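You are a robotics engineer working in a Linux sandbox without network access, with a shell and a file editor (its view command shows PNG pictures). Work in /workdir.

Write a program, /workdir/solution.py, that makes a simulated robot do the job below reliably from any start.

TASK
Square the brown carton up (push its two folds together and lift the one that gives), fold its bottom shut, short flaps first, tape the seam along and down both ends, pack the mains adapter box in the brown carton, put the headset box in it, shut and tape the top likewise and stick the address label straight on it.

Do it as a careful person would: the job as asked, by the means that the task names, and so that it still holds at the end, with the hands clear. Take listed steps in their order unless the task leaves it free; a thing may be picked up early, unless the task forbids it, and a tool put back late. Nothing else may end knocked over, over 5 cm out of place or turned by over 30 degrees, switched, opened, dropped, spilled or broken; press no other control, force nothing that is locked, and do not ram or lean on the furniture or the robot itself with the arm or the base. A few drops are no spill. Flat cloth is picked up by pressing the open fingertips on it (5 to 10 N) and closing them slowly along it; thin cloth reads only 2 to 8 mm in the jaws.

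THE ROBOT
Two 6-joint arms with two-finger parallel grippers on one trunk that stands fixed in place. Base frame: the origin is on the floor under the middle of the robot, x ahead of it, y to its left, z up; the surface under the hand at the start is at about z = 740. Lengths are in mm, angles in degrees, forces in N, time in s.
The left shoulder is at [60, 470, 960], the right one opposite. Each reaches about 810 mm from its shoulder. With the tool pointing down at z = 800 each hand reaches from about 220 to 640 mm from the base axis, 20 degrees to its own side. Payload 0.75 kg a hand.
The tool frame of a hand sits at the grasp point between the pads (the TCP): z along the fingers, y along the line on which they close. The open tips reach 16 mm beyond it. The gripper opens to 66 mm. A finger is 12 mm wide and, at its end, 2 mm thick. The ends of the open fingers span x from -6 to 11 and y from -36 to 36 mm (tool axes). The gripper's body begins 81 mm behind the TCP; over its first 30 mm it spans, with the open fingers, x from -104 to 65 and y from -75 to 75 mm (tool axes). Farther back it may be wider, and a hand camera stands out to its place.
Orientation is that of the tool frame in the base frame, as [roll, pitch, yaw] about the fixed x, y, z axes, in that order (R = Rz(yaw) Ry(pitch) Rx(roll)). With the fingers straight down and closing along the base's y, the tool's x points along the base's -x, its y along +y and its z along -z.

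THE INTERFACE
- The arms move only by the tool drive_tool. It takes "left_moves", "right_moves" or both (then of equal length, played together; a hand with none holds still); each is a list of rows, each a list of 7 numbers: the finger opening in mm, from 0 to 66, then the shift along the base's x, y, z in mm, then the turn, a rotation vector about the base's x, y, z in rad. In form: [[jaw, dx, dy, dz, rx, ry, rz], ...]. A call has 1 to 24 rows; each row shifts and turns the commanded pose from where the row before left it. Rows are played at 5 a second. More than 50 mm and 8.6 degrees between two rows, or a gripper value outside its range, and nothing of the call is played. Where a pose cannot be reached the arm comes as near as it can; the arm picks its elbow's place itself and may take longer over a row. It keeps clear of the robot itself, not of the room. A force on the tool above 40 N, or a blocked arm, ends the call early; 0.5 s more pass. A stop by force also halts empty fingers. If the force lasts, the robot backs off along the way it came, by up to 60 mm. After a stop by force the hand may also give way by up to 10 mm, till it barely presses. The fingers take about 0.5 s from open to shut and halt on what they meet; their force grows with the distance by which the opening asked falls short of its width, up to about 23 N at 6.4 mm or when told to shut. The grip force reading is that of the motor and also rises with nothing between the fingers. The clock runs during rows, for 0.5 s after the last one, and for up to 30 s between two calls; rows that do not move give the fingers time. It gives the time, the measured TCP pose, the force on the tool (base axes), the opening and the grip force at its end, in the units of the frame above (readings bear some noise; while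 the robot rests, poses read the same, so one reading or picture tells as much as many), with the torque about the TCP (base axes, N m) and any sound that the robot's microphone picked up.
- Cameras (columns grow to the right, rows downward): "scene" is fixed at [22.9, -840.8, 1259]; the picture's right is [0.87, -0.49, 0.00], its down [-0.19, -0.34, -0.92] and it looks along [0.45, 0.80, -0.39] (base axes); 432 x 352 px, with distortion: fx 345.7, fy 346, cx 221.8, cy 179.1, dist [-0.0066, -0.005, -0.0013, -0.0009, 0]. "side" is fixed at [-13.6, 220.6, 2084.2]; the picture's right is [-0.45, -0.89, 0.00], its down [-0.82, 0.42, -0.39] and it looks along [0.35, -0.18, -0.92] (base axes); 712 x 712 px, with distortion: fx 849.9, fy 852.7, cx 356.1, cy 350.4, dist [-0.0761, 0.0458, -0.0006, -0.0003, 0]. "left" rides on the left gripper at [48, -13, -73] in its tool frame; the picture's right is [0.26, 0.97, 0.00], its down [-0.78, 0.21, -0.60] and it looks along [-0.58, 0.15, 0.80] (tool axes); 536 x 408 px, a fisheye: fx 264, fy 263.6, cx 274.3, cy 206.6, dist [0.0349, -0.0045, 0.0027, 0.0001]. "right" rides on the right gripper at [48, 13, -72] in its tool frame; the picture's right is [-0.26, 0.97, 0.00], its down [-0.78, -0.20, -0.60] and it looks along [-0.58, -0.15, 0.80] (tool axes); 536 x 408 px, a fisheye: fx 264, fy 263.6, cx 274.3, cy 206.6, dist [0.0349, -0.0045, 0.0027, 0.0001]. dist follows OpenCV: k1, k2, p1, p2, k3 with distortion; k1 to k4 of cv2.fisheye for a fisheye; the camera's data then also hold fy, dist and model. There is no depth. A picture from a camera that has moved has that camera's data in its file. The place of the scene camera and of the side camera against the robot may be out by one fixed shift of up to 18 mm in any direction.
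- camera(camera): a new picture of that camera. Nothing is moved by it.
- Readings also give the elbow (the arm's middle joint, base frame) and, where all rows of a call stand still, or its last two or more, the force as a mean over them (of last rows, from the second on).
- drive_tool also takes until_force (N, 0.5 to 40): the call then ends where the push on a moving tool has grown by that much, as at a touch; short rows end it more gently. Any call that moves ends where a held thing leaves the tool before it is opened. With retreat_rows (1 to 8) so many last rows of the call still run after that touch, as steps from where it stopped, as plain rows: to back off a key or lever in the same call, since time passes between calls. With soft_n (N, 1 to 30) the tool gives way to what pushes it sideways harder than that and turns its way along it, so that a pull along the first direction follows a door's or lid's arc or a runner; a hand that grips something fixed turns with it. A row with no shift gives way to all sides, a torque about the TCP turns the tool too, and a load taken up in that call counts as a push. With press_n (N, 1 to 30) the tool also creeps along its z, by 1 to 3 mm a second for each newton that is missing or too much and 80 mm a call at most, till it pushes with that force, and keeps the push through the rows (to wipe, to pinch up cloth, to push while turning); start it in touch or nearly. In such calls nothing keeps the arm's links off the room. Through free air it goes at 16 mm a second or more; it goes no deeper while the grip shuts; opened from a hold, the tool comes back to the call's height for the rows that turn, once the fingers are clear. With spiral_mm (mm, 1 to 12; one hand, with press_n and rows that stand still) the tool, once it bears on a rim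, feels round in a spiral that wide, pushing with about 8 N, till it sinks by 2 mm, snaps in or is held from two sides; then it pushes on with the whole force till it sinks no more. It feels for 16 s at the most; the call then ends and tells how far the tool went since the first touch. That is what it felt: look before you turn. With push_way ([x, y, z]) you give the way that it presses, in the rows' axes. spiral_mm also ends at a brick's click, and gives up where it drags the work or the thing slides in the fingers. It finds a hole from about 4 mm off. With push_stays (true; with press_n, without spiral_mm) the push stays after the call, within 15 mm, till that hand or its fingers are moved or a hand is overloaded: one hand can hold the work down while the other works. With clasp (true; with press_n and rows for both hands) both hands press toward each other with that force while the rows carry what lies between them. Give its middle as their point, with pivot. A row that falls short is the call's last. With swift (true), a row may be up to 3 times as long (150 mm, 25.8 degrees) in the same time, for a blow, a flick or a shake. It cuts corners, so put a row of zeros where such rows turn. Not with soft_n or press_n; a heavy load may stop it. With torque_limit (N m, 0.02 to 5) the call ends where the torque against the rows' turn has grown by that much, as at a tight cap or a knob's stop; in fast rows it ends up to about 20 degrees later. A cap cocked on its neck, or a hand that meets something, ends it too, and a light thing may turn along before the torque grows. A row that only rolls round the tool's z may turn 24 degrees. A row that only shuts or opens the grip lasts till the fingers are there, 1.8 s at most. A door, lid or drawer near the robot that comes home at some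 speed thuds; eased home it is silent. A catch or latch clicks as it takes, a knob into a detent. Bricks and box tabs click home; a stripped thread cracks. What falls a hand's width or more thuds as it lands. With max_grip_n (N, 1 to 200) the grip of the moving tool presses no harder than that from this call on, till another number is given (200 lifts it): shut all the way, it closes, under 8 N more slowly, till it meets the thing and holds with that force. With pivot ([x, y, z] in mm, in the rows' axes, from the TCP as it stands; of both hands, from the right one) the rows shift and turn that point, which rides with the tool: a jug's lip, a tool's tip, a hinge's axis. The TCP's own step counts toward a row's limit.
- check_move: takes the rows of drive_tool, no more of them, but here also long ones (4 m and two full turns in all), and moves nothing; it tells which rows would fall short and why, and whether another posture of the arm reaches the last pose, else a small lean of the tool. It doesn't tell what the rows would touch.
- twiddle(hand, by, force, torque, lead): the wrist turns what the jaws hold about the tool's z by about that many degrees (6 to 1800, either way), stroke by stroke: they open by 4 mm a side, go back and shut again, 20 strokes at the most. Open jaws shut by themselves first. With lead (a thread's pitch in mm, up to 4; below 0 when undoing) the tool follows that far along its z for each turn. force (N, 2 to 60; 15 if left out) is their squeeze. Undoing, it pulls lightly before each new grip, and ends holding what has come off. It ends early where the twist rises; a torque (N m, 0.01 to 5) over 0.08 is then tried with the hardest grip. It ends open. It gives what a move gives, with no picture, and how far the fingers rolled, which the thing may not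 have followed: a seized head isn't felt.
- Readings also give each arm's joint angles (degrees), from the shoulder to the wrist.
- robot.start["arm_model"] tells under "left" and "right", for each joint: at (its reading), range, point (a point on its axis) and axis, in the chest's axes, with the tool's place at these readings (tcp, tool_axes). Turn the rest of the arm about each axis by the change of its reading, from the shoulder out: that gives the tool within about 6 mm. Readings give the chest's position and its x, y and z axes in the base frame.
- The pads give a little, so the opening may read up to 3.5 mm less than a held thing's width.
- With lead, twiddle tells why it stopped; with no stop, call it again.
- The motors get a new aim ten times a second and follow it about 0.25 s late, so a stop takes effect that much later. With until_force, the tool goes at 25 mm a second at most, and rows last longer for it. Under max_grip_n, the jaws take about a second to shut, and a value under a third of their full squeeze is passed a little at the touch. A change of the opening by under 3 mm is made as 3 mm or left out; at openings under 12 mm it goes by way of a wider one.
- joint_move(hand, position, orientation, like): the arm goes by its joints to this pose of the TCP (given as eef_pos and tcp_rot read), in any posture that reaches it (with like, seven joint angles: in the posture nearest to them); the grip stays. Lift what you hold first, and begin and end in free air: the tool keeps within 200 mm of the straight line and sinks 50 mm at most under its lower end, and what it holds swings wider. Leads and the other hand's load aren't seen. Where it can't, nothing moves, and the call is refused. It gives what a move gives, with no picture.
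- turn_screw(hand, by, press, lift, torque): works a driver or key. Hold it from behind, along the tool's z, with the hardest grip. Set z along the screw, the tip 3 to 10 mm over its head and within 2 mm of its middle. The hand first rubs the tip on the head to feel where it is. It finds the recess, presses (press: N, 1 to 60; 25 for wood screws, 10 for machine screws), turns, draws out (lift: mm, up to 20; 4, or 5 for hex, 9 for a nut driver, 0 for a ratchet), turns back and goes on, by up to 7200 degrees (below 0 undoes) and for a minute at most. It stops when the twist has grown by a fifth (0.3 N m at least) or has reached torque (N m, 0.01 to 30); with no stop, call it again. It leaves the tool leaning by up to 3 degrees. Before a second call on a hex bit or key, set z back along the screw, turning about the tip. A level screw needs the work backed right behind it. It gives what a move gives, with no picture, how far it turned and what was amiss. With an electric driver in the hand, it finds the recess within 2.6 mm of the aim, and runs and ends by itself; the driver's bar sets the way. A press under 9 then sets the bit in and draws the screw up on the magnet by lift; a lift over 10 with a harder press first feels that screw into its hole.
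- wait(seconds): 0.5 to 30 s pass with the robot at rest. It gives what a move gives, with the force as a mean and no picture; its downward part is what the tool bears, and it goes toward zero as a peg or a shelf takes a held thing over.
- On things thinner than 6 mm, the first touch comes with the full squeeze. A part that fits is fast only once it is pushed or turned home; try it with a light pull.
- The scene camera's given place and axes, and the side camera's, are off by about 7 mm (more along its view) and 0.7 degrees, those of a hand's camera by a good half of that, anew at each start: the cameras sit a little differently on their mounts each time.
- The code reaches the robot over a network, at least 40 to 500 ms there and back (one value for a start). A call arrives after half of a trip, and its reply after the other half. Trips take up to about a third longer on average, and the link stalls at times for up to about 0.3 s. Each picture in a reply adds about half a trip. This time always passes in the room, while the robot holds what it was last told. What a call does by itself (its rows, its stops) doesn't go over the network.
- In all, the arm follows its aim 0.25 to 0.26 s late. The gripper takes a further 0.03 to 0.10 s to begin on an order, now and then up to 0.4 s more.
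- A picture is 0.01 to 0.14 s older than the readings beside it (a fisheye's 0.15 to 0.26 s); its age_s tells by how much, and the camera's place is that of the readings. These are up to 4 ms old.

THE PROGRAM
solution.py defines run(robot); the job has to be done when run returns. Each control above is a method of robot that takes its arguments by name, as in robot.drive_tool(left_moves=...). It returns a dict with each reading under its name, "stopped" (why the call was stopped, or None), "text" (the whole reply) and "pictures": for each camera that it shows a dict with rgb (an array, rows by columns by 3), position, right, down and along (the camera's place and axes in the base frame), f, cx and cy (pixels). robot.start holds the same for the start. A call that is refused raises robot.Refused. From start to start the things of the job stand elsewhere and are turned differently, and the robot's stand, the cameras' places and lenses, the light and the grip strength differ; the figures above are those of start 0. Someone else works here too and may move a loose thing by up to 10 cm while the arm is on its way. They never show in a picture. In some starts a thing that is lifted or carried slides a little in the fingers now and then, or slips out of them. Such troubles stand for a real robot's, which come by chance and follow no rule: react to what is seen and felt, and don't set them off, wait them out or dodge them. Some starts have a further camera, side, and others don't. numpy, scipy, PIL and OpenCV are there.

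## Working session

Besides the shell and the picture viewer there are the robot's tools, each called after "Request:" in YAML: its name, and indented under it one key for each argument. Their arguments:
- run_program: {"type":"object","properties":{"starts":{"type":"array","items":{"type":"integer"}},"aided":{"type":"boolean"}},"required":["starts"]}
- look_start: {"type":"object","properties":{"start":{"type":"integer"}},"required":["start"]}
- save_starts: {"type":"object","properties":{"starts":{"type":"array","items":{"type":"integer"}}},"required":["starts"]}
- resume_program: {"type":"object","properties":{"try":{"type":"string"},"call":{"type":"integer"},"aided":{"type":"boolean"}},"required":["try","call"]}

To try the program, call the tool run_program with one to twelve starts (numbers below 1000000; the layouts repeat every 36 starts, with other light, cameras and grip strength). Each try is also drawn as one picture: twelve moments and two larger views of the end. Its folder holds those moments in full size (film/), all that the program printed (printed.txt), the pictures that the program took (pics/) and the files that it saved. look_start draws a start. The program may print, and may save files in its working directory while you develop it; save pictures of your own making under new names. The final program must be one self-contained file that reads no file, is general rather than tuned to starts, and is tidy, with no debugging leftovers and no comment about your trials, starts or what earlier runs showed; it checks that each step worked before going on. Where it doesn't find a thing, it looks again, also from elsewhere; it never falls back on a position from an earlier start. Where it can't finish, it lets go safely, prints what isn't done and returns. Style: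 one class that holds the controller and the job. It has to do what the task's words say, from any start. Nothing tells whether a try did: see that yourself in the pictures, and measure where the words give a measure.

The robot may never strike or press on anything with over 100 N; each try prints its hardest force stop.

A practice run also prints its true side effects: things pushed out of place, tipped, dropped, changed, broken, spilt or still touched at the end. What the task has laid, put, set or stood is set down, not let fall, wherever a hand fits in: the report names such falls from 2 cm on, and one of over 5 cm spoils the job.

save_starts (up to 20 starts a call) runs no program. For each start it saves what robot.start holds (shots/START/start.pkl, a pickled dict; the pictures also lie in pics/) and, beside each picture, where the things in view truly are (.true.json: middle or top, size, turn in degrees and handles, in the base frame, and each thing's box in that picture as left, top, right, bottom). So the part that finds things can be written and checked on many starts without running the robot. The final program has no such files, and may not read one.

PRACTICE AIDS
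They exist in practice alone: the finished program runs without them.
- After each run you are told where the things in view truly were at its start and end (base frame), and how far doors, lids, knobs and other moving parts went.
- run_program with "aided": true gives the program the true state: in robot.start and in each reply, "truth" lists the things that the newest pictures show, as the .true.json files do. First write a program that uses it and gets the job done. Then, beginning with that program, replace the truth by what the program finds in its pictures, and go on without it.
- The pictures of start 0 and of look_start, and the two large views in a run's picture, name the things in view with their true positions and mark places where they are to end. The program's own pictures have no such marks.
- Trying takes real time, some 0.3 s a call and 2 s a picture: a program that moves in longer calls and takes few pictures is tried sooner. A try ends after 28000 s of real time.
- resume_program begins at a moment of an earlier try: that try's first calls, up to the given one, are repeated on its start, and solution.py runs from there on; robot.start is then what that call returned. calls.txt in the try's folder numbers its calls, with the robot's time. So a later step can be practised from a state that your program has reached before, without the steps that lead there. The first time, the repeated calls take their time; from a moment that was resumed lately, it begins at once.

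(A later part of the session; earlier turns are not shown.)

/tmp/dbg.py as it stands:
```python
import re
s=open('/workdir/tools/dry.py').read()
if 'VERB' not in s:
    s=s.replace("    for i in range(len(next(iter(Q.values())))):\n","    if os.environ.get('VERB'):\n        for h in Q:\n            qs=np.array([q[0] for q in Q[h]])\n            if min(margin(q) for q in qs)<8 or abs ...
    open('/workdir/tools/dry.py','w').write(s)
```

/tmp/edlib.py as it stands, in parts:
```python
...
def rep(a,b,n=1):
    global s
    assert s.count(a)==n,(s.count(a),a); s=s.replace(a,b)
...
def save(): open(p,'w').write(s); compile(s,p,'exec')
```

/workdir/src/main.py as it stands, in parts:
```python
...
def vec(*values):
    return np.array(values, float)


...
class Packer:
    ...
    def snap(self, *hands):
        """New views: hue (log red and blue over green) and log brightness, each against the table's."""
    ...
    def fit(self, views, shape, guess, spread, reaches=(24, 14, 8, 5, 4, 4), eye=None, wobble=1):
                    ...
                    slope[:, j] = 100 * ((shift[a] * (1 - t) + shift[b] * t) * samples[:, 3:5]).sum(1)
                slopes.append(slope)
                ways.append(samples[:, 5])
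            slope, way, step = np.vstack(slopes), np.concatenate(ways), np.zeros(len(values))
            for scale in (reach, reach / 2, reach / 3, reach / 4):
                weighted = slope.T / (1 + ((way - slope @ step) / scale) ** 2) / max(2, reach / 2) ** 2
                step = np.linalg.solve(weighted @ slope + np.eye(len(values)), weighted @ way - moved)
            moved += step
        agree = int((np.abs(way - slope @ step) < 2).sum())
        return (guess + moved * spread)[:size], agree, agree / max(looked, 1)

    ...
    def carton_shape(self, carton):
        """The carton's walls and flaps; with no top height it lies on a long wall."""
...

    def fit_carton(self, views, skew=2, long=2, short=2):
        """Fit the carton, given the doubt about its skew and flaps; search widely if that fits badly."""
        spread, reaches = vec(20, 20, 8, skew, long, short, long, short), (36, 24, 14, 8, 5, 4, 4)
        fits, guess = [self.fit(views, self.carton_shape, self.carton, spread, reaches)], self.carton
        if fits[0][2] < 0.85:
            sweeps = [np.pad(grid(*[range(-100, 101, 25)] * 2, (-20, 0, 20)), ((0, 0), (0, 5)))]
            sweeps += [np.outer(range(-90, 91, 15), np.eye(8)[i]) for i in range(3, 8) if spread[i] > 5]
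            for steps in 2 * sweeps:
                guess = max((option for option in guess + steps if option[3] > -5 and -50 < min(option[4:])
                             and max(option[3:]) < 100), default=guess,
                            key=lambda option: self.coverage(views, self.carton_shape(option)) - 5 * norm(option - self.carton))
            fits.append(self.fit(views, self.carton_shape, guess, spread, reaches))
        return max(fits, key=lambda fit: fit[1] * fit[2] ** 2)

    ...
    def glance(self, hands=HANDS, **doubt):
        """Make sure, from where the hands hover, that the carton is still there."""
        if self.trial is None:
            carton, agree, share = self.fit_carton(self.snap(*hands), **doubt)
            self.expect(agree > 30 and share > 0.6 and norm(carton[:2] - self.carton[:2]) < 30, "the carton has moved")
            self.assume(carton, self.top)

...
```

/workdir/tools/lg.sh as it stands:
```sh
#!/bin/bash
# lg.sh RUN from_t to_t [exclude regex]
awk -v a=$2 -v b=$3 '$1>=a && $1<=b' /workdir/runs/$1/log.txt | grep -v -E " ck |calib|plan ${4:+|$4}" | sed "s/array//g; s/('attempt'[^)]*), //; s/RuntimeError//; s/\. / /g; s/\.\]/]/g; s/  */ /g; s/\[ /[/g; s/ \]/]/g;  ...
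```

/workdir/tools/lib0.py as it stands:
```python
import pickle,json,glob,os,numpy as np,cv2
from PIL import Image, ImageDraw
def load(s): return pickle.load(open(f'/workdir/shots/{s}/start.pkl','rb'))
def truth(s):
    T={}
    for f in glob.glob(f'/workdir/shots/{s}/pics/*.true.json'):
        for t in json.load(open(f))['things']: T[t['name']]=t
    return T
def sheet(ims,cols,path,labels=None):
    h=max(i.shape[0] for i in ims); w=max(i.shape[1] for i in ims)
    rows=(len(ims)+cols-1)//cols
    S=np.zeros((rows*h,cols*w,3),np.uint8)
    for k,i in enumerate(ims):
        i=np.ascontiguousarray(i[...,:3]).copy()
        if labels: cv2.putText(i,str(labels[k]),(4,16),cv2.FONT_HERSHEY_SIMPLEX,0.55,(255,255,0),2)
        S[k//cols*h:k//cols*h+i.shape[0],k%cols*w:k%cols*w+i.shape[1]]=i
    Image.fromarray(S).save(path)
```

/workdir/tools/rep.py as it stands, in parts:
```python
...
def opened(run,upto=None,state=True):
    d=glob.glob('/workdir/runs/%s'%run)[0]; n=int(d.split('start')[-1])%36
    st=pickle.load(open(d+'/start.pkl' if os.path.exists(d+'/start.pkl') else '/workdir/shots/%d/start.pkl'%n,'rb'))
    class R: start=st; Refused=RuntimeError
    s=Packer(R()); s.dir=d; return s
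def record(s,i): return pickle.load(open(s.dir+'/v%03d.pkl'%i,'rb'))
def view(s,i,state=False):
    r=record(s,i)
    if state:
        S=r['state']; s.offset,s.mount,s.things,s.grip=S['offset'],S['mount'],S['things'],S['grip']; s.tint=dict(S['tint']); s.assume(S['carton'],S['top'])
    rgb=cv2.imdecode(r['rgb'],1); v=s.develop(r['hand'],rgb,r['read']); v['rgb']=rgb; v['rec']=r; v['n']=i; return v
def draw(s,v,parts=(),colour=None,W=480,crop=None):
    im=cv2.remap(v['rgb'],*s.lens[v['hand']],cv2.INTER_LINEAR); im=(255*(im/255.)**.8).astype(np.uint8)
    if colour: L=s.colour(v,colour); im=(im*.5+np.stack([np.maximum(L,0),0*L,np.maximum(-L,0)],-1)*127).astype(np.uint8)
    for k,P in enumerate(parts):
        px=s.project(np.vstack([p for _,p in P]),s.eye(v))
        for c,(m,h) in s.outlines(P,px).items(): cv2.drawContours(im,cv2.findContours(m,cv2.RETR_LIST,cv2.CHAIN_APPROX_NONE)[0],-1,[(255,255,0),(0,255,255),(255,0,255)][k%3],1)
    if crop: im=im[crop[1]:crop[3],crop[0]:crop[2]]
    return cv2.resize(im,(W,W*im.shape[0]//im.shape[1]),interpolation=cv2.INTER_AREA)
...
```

```bash
cd /workdir; W=260 tools/lg.sh 088_start38 20 200 | head -50; echo; W=230 tools/lg.sh 088_start71 20 200 | head -40
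```

```text
 36 find ADP [370.1 20.1 -12.4] err [2.4 0.7 -0.2] (236, 0.97)
 36 find HDS [269.9 169.7 -42.5] err [0.2 1.6 0.7] (47, 0.84)
 36 find address label None err None (39, 0.13)
 36 find tape gun [404.9 -626.5 -8.9] err [-0.2 -2.4 0.4] (245, 0.95)
 44 find address label None err None (1, 0.04)
 48 find address label [491.7 78.9 -17.8] err [3.8 6.9 -0.6] (49, 0.86)
 48 opening [-40 80 0 -25] {'mains': 17, 'stand': 6}
 66 L1214 l tip[-347 75 116] lag[-1 3 1] F[1 0 2] g65.9 
 68 find ADP [370.4 21.4 -12.6] err [2.8 1.9 -0.4] (67, 0.99)
 69 L1216 l tip[-348 76 48] lag[-1 2 -1] F[0 0 2] g65.9 
 72 L1217 l tip[-350 77 15] lag[1 2 2] F[4 1 6] g52.2 
 74 L1220 l tip[-349 78 186] lag[1 0 1] F[1 1 -5] g52.2 
 74 take_box [327.2 -330.1 -80.2] z746  
 74 park ADP [440 220 -3]
 85 L1214 l tip[-487 39 112] lag[1 2 2] F[1 1 2] g65.9 
 86 find HDS [274.3 170.9 -44] err [4.7 2.7 -0.7] (68, 1.0)
 88 L1216 l tip[-486 44 44] lag[0 1 0] F[1 0 2] g65.9 
 90 L1217 l tip[-487 44 13] lag[1 1 1] F[0 -1 6] g49.7 
 92 L1220 l tip[-486 48 183] lag[0 -2 1] F[0 0 -4] g49.7 
 92 take_box [327.2 -330.1 -80.2] z746  
 92 park HDS [540 200 63]
 109 look [327 -330 -80 2 -0 0 -0 -0] err [-0.7 0.1 0.1] z746 fit (246, 0.98)
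 109 opening [-40 80 0 -25] {'stand': 5}
 116 FAIL open the carton ('a move was cut short (stopped in row 8 (right hand): the force on the tool passed its limit at 41 N (the readings are from after the stop); the commanded pose is now the measured one)') [('open_carton', 1396), ('drag_motion', 837)] 
 116 fail [328.2 -330.1 -80.2] z746  
 126 look [327 -330 -80 2 5 7 -3 0] err [-1.5 0.3 -0.3] z746 fit (245, 0.98)
 130 look [327 -330 -80 2 5 7 -3 0] err [-1.6 0.1 -0.2] z746 fit (248, 1.0)
 130 opening [-40 80 0 -25] {'stand': 4}
 138 FAIL open the carton ('a move was cut short (stopped in row 3 (right hand): the force on the tool passed its limit at 46 N (the readings are from after the stop); the commanded pose is now the measured one)') [('open_carton', 1396), ('drag_motion', 837)] 
 138 fail [329.2 -329.1 -80.2] z746  
 148 look [328 -329 -80 2 6 6 -2 -1] err [-2.5 0.1 -0.2] z746 fit (252, 0.99)
 152 look [328 -329 -80 2 6 6 -2 -1] err [-2.2 0.4 -0.2] z746 fit (250, 0.98)
 152 opening [-40 80 0 -25] {'stand': 6}
 164 drag_motion [297.6 -245 -79.2] z746  
 170 look [297 -245 -80 2 0 0 -0 0] err [-1 -0.4 -0.3] z746 fit (206, 0.93)
 170 opening [0 0 0 -25] {'tape ': 25, 'stand': 8}
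 176 L859 l tip[-201 5 126] lag[-2 -3 -15] F[1 0 3] g0.0 | r tip[204 3 116] lag[0 -3 -3] F[-2 -4 1] g65.9 
 178 glance push_folds [298 -244 -80 2 -0 0 -0 0] err [0.2 0.6 -0.3] was [-1 -0.4 -0.3] (268, 0.94) 
 180 L861 l tip[-197 5 33] lag[-3 -3 -17] F[-4 -4 2] g0.0 | r tip[200 2 19] lag[0 -2 -3] F[1 0 2] g65.9 
 182 L863 l tip[-197 4 13] lag[-1 -3 -15] F[-7 -4 3] g0.0 | r tip[198 2 4] lag[1 -2 -5] F[2 -3 11] g65.5 
 182 FAIL open the carton ('a hand cannot get down to the table') [('open_carton', 1398), ('push_folds', 866), ('expect', 342)] call 100
 182 fail [297.6 -245 -79.2] z746  
 182 end cpu 24 MB 196

 39 find ADP [236.8 159 -78.7] err [2.3 0.5 -0.6] (101, 0.97)
 39 find HDS [330.6 234.3 83.6] err [3.9 1.1 -0.3] (104, 0.83)
 39 find address label [423.1 211.4 9] err [2.5 -2.6 0.1] (185, 0.8)
 39 find tape gun [352.5 -425.9 9.1] err [-1.7 -1 0.2] (285, 0.94)
 39 opening [40 80 0 -25] {'mains': -18, 'heads': 24, 'addre': 18, 'tape ': 17, 'stand': -3}
 76 L1214 l tip[-284 69 117] lag[-1 1 0] F[0 0 2] g66.0 
 78 find ADP [235.1 161.5 -78.8] err [0.6 3.1 -0.7] (66, 1.0)
 80 L1216 l tip[-288 70 48] lag[-1 0 0] F[2 0 4] g66.0 
 83 L1217 l tip[-288 69 17] lag[0 0 0] F[5 1 6] g52.1 
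 86 L1220 l tip[-289 67 187] lag[1 3 1] F[0 0 -5] g52.1 
 86 take_box [308.3 -152.2 -63.1] z746  
 86 park ADP [360 340 -47]
 104 L1214 l tip[-353 207 114] lag[0 -1 0] F[-7 -2 0] g66.0 
 106 find HDS [329 234.7 83.6] err [2.3 1.5 -0.3] (59, 1.0)
 108 L1216 l tip[-356 209 47] lag[2 -4 -3] F[-3 1 9] g65.7 
 110 L1217 l tip[-358 210 34] lag[0 0 0] F[1 0 -3] g62.9 
 110 FAIL make room ('a move was cut short (stopped in row 4 (left hand): the force on the tool passed its limit at 46 N (the readings are from after the stop); the commanded pose is now the measured one)') [('clear_the_way', 1385
 110 fail [308.3 -152.2 -63.1] z746  
 124 look [308 -151 -63 3 6 2 2 -2] err [-0.3 1.3 -0.2] z746 fit (217, 0.94)
 124 opening [40 80 0 -25] {'heads': 22, 'addre': 17, 'tape ': 18, 'stand': -2}
 152 L1214 l tip[-345 209 124] lag[-8 -6 -10] F[7 3 -1] g65.7 
 154 find HDS [339.8 231.3 83] err [3.1 1.1 -0.9] (61, 0.98)
 156 L1216 l tip[-339 218 76] lag[0 0 0] F[-3 -2 6] g64.8 
 156 FAIL make room ('a move was cut short (stopped in row 3 (left hand): the force on the tool passed its limit at 55 N (the readings are from after the stop); the commanded pose is now the measured one)') [('clear_the_way', 1385
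 156 fail [308.3 -152.2 -63.1] z746  
 169 look [308 -151 -63 2 5 2 2 -1] err [-0.6 1.2 -0.1] z746 fit (217, 0.95)
 169 opening [40 80 0 -25] {'addre': 17, 'tape ': 18, 'stand': -3}
 199 L1214 l tip[-340 217 121] lag[-4 -5 -7] F[4 1 -1] g66.0 
```

```bash
cd /workdir; sed -n 56,64p runs/088_start38/calls.txt | cut -c1-400; python3 - <<'E'
import sys,pickle,glob; sys.path.insert(0,'src')
from main import *
for s in (38,71):
  c=pickle.load(open(f'runs/088_start{s}/ck_0.pkl','rb')); print(c['offset'], c['edge'])
E
cat tools/mock.py | head -70
```

```text
56 108.9 s wait
57 109.2 s camera
58 109.6 s camera
59 113.5 s drive_tool
60 116.2 s drive_tool
61 116.4 s camera
62 116.9 s camera
63 122.0 s drive_tool
64 124.8 s drive_tool
{'left': array([ 1.20267255,  0.66071906,  0.29079015, -4.91699035,  0.41009567,
        7.07478222]), 'right': array([ 1.92066096, -0.16568058,  0.12169634, -3.62686721,  0.01771151,
        0.91959504])} 190.0
{'left': array([-0.64279555, -0.33683223, -0.19225026,  4.15991946,  0.49550079,
       -1.03642185]), 'right': array([-0.11497812,  0.05451731,  0.1059869 , -1.89399305,  2.28043288,
       -3.17863055])} 160.0
"""offline rehearsal of the plan on the 36 layouts"""
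import sys; sys.path.insert(0,'/workdir/tools')
from rep import *
LOUD=os.environ.get('LOUD'); LAY=pickle.load(open('/workdir/tools/layouts.pkl','rb'))
class M(Packer):
    loud=False
    def imagine(s,hand,w,like):
        if s.loud and s.depth==1:
            q,sl=s.solve(hand,*w[:3],like); st=sl+max(0,6-s.margin(hand,q))+.7*max(0,11-abs(q[4])); r={n[:9]:round(r) for n,r in s.clearances(s.hand_points(hand,q,w[3])).items() if r<(3 if n=='stand' else 15) and n not in BOXES}
            if st>2 or r: print('   ',[(f.name,f.lineno) for f in traceback.extract_stack() if f.filename.endswith('main.py') and f.name not in('move','swing','both','push','roll')][-1],hand,q.round(),'slack',sl,r)
        super().imagine(hand,w,like)
    depth=0
    def rehearse(s,*a,**k):
        s.depth+=1
        try: return super().rehearse(*a,**k)
        finally: s.depth-=1
    def choose(s,options,motion,dislike=lambda o:0,**k):
        o,c,p=super().choose(options,motion,dislike,**k)
        if s.trial is None:
            s.loud=LOUD; s.rehearse(lambda:motion(o),**k); s.loud=False; own=c-dislike(o)
            s.out.append('%s%s%s'%(motion.__qualname__.split('.')[1][5:7] if 'motion' in motion.__name__ else motion.__name__[:2].replace('<l','P'),','.join('%.0f'%x for x in np.ravel(o)),' !%.0f%s'%(own,{n[:4]:round(r) for n,r in s.clearances(p).items() if r<(3 if n=='stand' else 15) and n not in BOXES} or '') if own>4.5 else ''))
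        return o,c,p
    def take_box(s,name): s.out.append('TAKE'+name[0]+'%.0f'%s.box_grasp(name)[1]); s.out.pop(-2)
    def park_motion(s,*a): pass
def mock(n):
    st=pickle.load(open('/workdir/shots/%d/start.pkl'%n,'rb'))
    class R: start=st; Refused=RuntimeError
    s=M(R()); s.out=[]; L=LAY[n]; T={k.replace('brown ',''):v for k,v in L['T'].items()}; s.edge=L['edge']; s.things=true_things(T); f=true_flat(T); s.assume(np.r_[f,2],None)
    if GUN not in s.things: s.things[GUN]=vec(s.edge+240,L["end"]-850,10)
    s.backdrop=np.where(abs(YS-f[1])<230,s.edge+430,1000.)
    c=(grid(XS,YS)-f[:2])@rot(Z,f[2])[:2,:2]
    s.bare=(XS[:,None]>s.edge)&(YS<L['end']-5)&(XS[:,None]<np.minimum(s.backdrop,s.edge+560))&~(np.abs(c)<(190,130)).all(1).reshape(len(XS),-1)
    return s
if __name__=='__main__':
    for n in map(int,sys.argv[1:]) if sys.argv[1:] else range(36):
        s=mock(n); t=time.process_time()
        try: s.clear_the_way()
        except RuntimeError as e: s.out.append('FAIL '+str(e)[:20])
        print(n,'%.0fs'%(time.process_time()-t),' '.join(s.out).replace("'",''),flush=True)
```

```bash
cd /workdir; python3 - <<'E'
from PIL import Image
import glob
fs=sorted(glob.glob('runs/088_start38/s*fail*'))[:2]+sorted(glob.glob('runs/088_start71/s*fail*'))[:2]
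print(fs)
ims=[Image.open(f) for f in fs]
ims=[i.resize((int(i.width*420/i.height),420)) for i in ims]
W=sum(i.width for i in ims); o=Image.new('RGB',(W,420)); x=0
for i in ims: o.paste(i,(x,0)); x+=i.width
o.save('view/a.png')
E
```

```text
['runs/088_start38/s060_fail_scene.jpg', 'runs/088_start38/s061_fail_side.jpg', 'runs/088_start71/s041_fail_scene.jpg', 'runs/088_start71/s042_fail_side.jpg']
```

View /workdir/view/a.png

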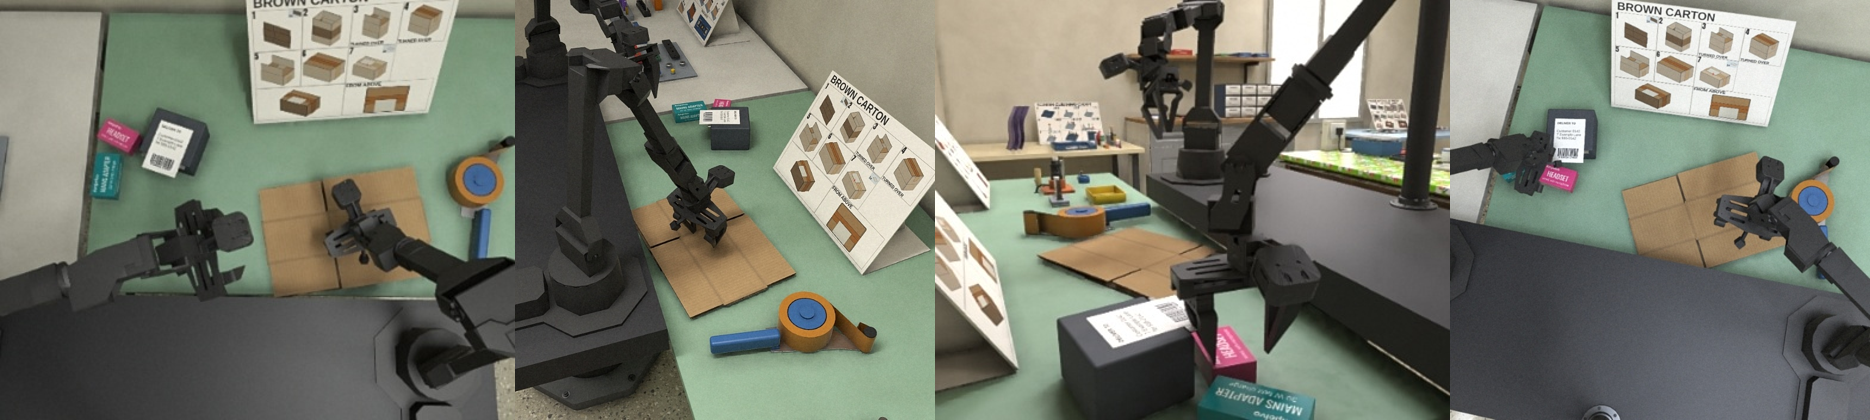

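```bash
cd /workdir; W=170 tools/lg.sh 088_start48 25 126 'opening' | head -32; echo; W=170 tools/lg.sh 088_start94 25 130 opening| head -30
```

```text
 28 find ADP [390.7 11 44.6] err [-0.1 -0.5 -0.3] (131, 0.91)
 28 find HDS [402.6 139.3 -1] err [1.4 1.9 -0.9] (89, 0.92)
 28 find address label [528.5 105.1 -7.1] err [0.8 0.1 -0] (209, 0.77)
 28 find tape gun [441.7 -646.6 -7] err [-0.5 0.9 0.1] (118, 0.64)
 49 L1214 l tip[-292 -131 117] lag[-1 1 0] F[-13 -10 -1] g65.9 
 50 find ADP [391.2 11.5 44.3] err [0.4 -0.1 -0.6] (66, 1.0)
 52 L1216 l tip[-293 -133 46] lag[0 3 1] F[-6 -6 1] g65.9 
 54 L1217 l tip[-292 -132 17] lag[-1 2 1] F[8 6 6] g52.3 
 56 L1220 l tip[-292 -131 187] lag[-1 1 1] F[-1 -1 -5] g52.3 
 56 take_box [449.5 -317.6 -100.1] z746  
 56 park ADP [500 220 -3]
 71 L1214 l tip[-438 -147 115] lag[0 0 -1] F[-5 -7 0] g65.9 
 72 find HDS [401.3 136.9 -0.8] err [0.1 -0.5 -0.7] (60, 1.0)
 74 L1216 l tip[-436 -148 44] lag[0 0 0] F[0 3 2] g65.9 
 77 L1217 l tip[-435 -150 13] lag[-1 2 1] F[1 1 2] g0.0 
 77 FAIL make room ('the HDS is not between the fingers') [('clear_the_way', 1385), ('park', 1373), ('take_box', 1218), ('expect', 342)] call 42
 77 fail [449.5 -317.6 -100.1] z746  
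 88 look [448 -317 -100 2 3 4 2 2] err [-1.2 0.1 0.1] z746 fit (292, 0.99)
 102 L1214 l tip[-436 -146 114] lag[0 0 0] F[1 0 2] g65.9 
 103 find HDS None err None (0, 0.0)
 108 L1214 l tip[-481 -166 277] lag[0 1 0] F[0 -1 -3] g65.9 
 109 find HDS [355.8 68.8 0.1] err [-0.1 -0.5 -1.8] (16, 0.7)
 111 L1214 l tip[-367 -139 115] lag[-1 1 -1] F[-8 -8 -1] g65.9 
 112 find HDS [355.7 69.1 1.9] err [-0.2 -0.1 -0] (67, 1.0)
 114 L1216 l tip[-369 -140 45] lag[0 3 -1] F[1 1 3] g65.9 
 116 L1217 l tip[-368 -140 13] lag[-1 3 1] F[-4 -6 4] g49.9 
 118 L1220 l tip[-369 -139 184] lag[0 1 0] F[1 1 -4] g49.9 
 118 take_box [449.5 -317.6 -100.1] z746  
 118 park HDS [620 200 -3]

 31 find ADP [351 105.5 -27.2] err [-0.3 1.9 -0.5] (108, 0.85)
 31 find HDS [457.5 -21.9 -112.2] err [0.4 0.8 0.4] (167, 0.8)
 31 find address label [570.9 39.9 9.9] err [-1.8 -0.1 -0.5] (167, 0.51)
 31 find tape gun [498.1 -555.4 24.7] err [-0.3 1.1 0.3] (193, 0.64)
 56 L1214 l tip[-422 22 117] lag[-1 1 0] F[7 3 -2] g66.0 
 58 find ADP [351.3 105 -26.9] err [-0 1.4 -0.2] (68, 1.0)
 59 L1216 l tip[-421 20 48] lag[-1 3 0] F[0 0 3] g66.0 
 62 L1217 l tip[-421 21 16] lag[0 2 1] F[1 -1 2] g0.0 
 62 FAIL make room ('the ADP is not between the fingers') [('clear_the_way', 1385), ('park', 1373), ('take_box', 1218), ('expect', 342)] call 30
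 62 fail [417.8 -296 -74.6] z746  
 71 look [417 -296 -75 2 3 -1 -2 -0] err [-0.4 0.2 -0.1] z746 fit (280, 0.96)
 93 L1214 l tip[-421 23 118] lag[0 -1 -1] F[8 3 -2] g65.7 
 94 find ADP [393.2 179 -29.7] err [0.4 2.2 -0.1] (61, 1.0)
 96 L1214 l tip[-483 86 116] lag[1 -3 1] F[7 3 -2] g65.7 
 97 find ADP [393.2 178.5 -29.6] err [0.4 1.7 0] (70, 1.0)
 99 L1216 l tip[-485 84 48] lag[3 -1 0] F[0 1 4] g65.7 
 101 L1217 l tip[-484 83 16] lag[2 0 1] F[-1 0 5] g52.1 
 103 L1220 l tip[-483 86 186] lag[1 -3 1] F[1 0 -6] g52.1 
 103 take_box [417.8 -296 -74.6] z746  
 103 park ADP [500 200 -91]
 115 L1214 l tip[-231 96 115] lag[-1 3 -1] F[-12 -5 0] g66.0 
 117 find HDS [458.2 -24.5 -112.6] err [1.1 -1.7 0.1] (49, 1.0)
 118 L1216 l tip[-230 97 44] lag[0 2 0] F[2 0 2] g66.0 
 120 L1217 l tip[-230 98 13] lag[0 1 1] F[-16 -6 5] g52.7 
 122 L1220 l tip[-229 98 181] lag[0 2 3] F[0 1 -5] g52.1 
 122 take_box [417.8 -296 -74.6] z746  
 122 park HDS [580 220 85]
```

```bash
cd /workdir; cat tools/edlib.py; cat tools/hh.py; cat tools/mall.sh; cat tools/rep.py | head -60
```

```text
p='/workdir/src/main.py'; s=open(p).read()
def rep(a,b,n=1):
    global s
    assert s.count(a)==n,(s.count(a),a); s=s.replace(a,b)
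def between(a,b,new):
    global s
    i=s.index(a); j=s.index(b,i) if b else len(s); s=s[:i]+new+s[j:]
def save(): open(p,'w').write(s); compile(s,p,'exec')
"""hand-hand distance and joint angles through a motion (offline)"""
import sys; sys.path.insert(0,'/workdir/tools')
from mock import *
def dense(jaw):
    F=np.vstack([FINGER,FINGER*(1,0,1)]); F=(F[:,None]+F[None]).reshape(-1,3)/2+Y*jaw/2
    B=[grid(np.linspace(-36,22,5),range(-75,76,15),(-81,-96,-111)),grid(np.linspace(-104,-36,6),(-22,0,22),(-88,-105,-125)),grid((30,48,65),(-26,0,26),(-70,-98)),grid((-28,0,28),(-28,0,28),range(-125,-216,-15))]
    return np.vstack([F,F*(1,-1,1)]+B)
class H(M):
    def imagine(s,hand,w,like):
        Packer.imagine(s,hand,w,like); s.J[hand]=w[3]
        P=[s.tool(h)[0]+dense(s.J[h])@s.tool(h)[1].T for h in HANDS]; d=KDTree(P[0]).query(P[1])[0].min()
        ln=[f.lineno for f in traceback.extract_stack() if f.filename.endswith('main.py') and f.name not in('move','swing','both','push','roll')][-1]
        if d<70 or 'ALL' in os.environ: print(ln,hand[0],s.aim[hand].round(),'slack',s.solve(hand,*w[:3],like)[1],'hh %.0f'%d)
if __name__=='__main__':
    s=mock(17); s.__class__=H; s.J=dict(left=66,right=66)
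    for top in (SLEEVE,UPRIGHT)[:int(sys.argv[1])]:
        s.assume(np.r_[370,-95,-45,88,0,56,0,56],top); print(s.rehearse(s.fold_long_flaps,ignore=BOXES)[0])
export OMP_NUM_THREADS=1; cd /workdir; (timeout 560 python3 tools/mock.py $(seq 0 17) > /tmp/m1 2>&1 & timeout 560 python3 tools/mock.py $(seq 18 35) > /tmp/m2 2>&1; wait); cat /tmp/m1 /tmp/m2
"""offline replay helpers"""
import sys; sys.path.insert(0,'/workdir/tools')
from dbg import *
from lib0 import sheet
def opened(run,upto=None,state=True):
    d=glob.glob('/workdir/runs/%s'%run)[0]; n=int(d.split('start')[-1])%36
    st=pickle.load(open(d+'/start.pkl' if os.path.exists(d+'/start.pkl') else '/workdir/shots/%d/start.pkl'%n,'rb'))
    class R: start=st; Refused=RuntimeError
    s=Packer(R()); s.dir=d; return s
def record(s,i): return pickle.load(open(s.dir+'/v%03d.pkl'%i,'rb'))
def view(s,i,state=False):
    r=record(s,i)
    if state:
        S=r['state']; s.offset,s.mount,s.things,s.grip=S['offset'],S['mount'],S['things'],S['grip']; s.tint=dict(S['tint']); s.assume(S['carton'],S['top'])
    rgb=cv2.imdecode(r['rgb'],1); v=s.develop(r['hand'],rgb,r['read']); v['rgb']=rgb; v['rec']=r; v['n']=i; return v
def draw(s,v,parts=(),colour=None,W=480,crop=None):
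    im=cv2.remap(v['rgb'],*s.lens[v['hand']],cv2.INTER_LINEAR); im=(255*(im/255.)**.8).astype(np.uint8)
    if colour: L=s.colour(v,colour); im=(im*.5+np.stack([np.maximum(L,0),0*L,np.maximum(-L,0)],-1)*127).astype(np.uint8)
    for k,P in enumerate(parts):
        px=s.project(np.vstack([p for _,p in P]),s.eye(v))
        for c,(m,h) in s.outlines(P,px).items(): cv2.drawContours(im,cv2.findContours(m,cv2.RETR_LIST,cv2.CHAIN_APPROX_NONE)[0],-1,[(255,255,0),(0,255,255),(255,0,255)][k%3],1)
    if crop: im=im[crop[1]:crop[3],crop[0]:crop[2]]
    return cv2.resize(im,(W,W*im.shape[0]//im.shape[1]),interpolation=cv2.INTER_AREA)
def true_things(T):
    o={}
    for n,k,d in((ADAPTER,ADAPTER,0),(HEADSET,HEADSET,0),(LABEL,LABEL,90),(GUN,'blue tape gun',0)):
        if k in T: o[n]=vec(*T[k]['centre'][:2],T[k]['yaw']+d)
    return o
def true_flat(T): c=T['carton']; return np.r_[(vec(*c['centre'])+75*heading(c['yaw']))[:2],c['yaw']]
def gauge(s,V,T):
    """rigid map truth -> my frame from flat carton, boxes, label"""
    TT=true_things(T); a=[true_flat(T)[:2]]; b=[s.carton[:2]]; dy=wrap(s.carton[2]-true_flat(T)[2],180)
    R=rot(Z,dy)[:2,:2]; t=b[0]-R@a[0]
    return lambda p:np.r_[R@p[:2]+t,p[2]+dy]
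```

```bash
cd /workdir; cp src/main.py src/main_088.py; python3 - <<'E'
import sys; sys.path.insert(0,'tools')
from edlib import *
rep("""        agree = int((np.abs(way - slope @ step) < 2).sum())""","""        agree = int((np.abs(way - slope @ step) < reaches[-1] / 2).sum())""")
rep('''    def fit_carton(self, views, skew=2, long=2, short=2):
        """Fit the carton, given the doubt about its skew and flaps; search widely if that fits badly."""
        spread, reaches = vec(20, 20, 8, skew, long, short, long, short), (36, 24, 14, 8, 5, 4, 4)''','''    def fit_carton(self, views, skew=2, long=2, short=2, reaches=(36, 24, 14, 8, 5, 4, 4)):
        """Fit the carton, given the doubt about its skew and flaps; search widely if that fits badly."""
        spread = vec(20, 20, 8, skew, long, short, long, short)''')
rep("self.fit_carton(self.snap(*hands), **doubt)","self.fit_carton(self.snap(*hands), reaches=(40, 28, 18, 12, 8, 8), **doubt)")
save()
E
cat > /tmp/g.py <<'E'
import sys; sys.path.insert(0,'/workdir/tools')
from rep import *
for run in sys.argv[1:]:
    s=opened(run); out=[]
    fs=sorted(glob.glob(s.dir+'/v*.pkl')); i=0
    for i in range(1,len(fs)+1):
        r=record(s,i)
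        if 'take' in r['by'] and 'snap' in r['by'] and 'take_box' not in r['by'] and 'take_gun' not in r['by']:
            v=view(s,i,True); a=s.fit_carton([v],long=4); b=s.fit_carton([v],long=4,reaches=(40,28,18,12,8,8))
            out.append('%d:%d/%.2f>%d/%.2f d%s'%(i,a[1],a[2],b[1],b[2],(b[0]-a[0])[:3].round().astype(int)))
    print(run,' | '.join(out))
E
timeout 500 python3 /tmp/g.py 088_start{36,42,48,50,57,59,67,94}
```

```text
088_start36 32:77/0.72>80/0.75 d[0 0 0] | 33:126/0.72>128/0.75 d[-1  1  0]
088_start42 39:77/0.73>82/0.76 d[0 0 0] | 40:156/0.82>160/0.86 d[-1  1  0] | 71:79/0.77>84/0.82 d[0 0 0] | 72:140/0.91>142/0.93 d[0 0 0] | 75:146/0.82>139/0.84 d[0 0 0]
088_start48 40:75/0.75>76/0.77 d[0 0 0] | 41:131/0.77>134/0.81 d[0 1 0]
088_start50 35:49/0.46>53/0.52 d[0 0 0] | 38:51/0.47>57/0.54 d[ 1 -1  0] | 41:51/0.49>54/0.51 d[ 1 -1  0]
088_start57 37:78/0.73>85/0.77 d[0 1 0] | 38:151/0.85>150/0.87 d[-1  1  0]
088_start59 33:67/0.61>68/0.61 d[0 0 0] | 34:84/0.56>91/0.61 d[1 1 0] | 37:86/0.72>101/0.83 d[0 0 0]
088_start67 33:76/0.84>76/0.84 d[0 0 0] | 34:18/0.13>28/0.22 d[-3 -2  1] | 41:14/0.11>19/0.16 d[ 3  2 -2]
088_start94 39:60/0.68>59/0.68 d[0 0 0] | 40:55/0.42>76/0.58 d[1 1 0] | 43:74/0.90>75/0.93 d[-1  0  0] | 44:65/0.49>80/0.60 d[2 1 1]
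```

```bash
cd /workdir; cat > /tmp/g2.py <<'E'
import sys; sys.path.insert(0,'/workdir/tools')
from rep import *
ims=[]
for run,i in (('088_start50',35),('088_start59',33),('088_start36',33)):
    s=opened(run); v=view(s,i,True); c=s.fit_carton([v],long=4)[0]
    ims+=[draw(s,v,[s.carton_shape(c)],None,600),draw(s,v,[s.carton_shape(c)],'card',600)]
im=np.vstack([np.hstack(ims[0::2]),np.hstack(ims[1::2])]); cv2.imwrite('/workdir/view/a.png',im[...,::-1])
E
python3 /tmp/g2.py
```

```text
(no output)
```

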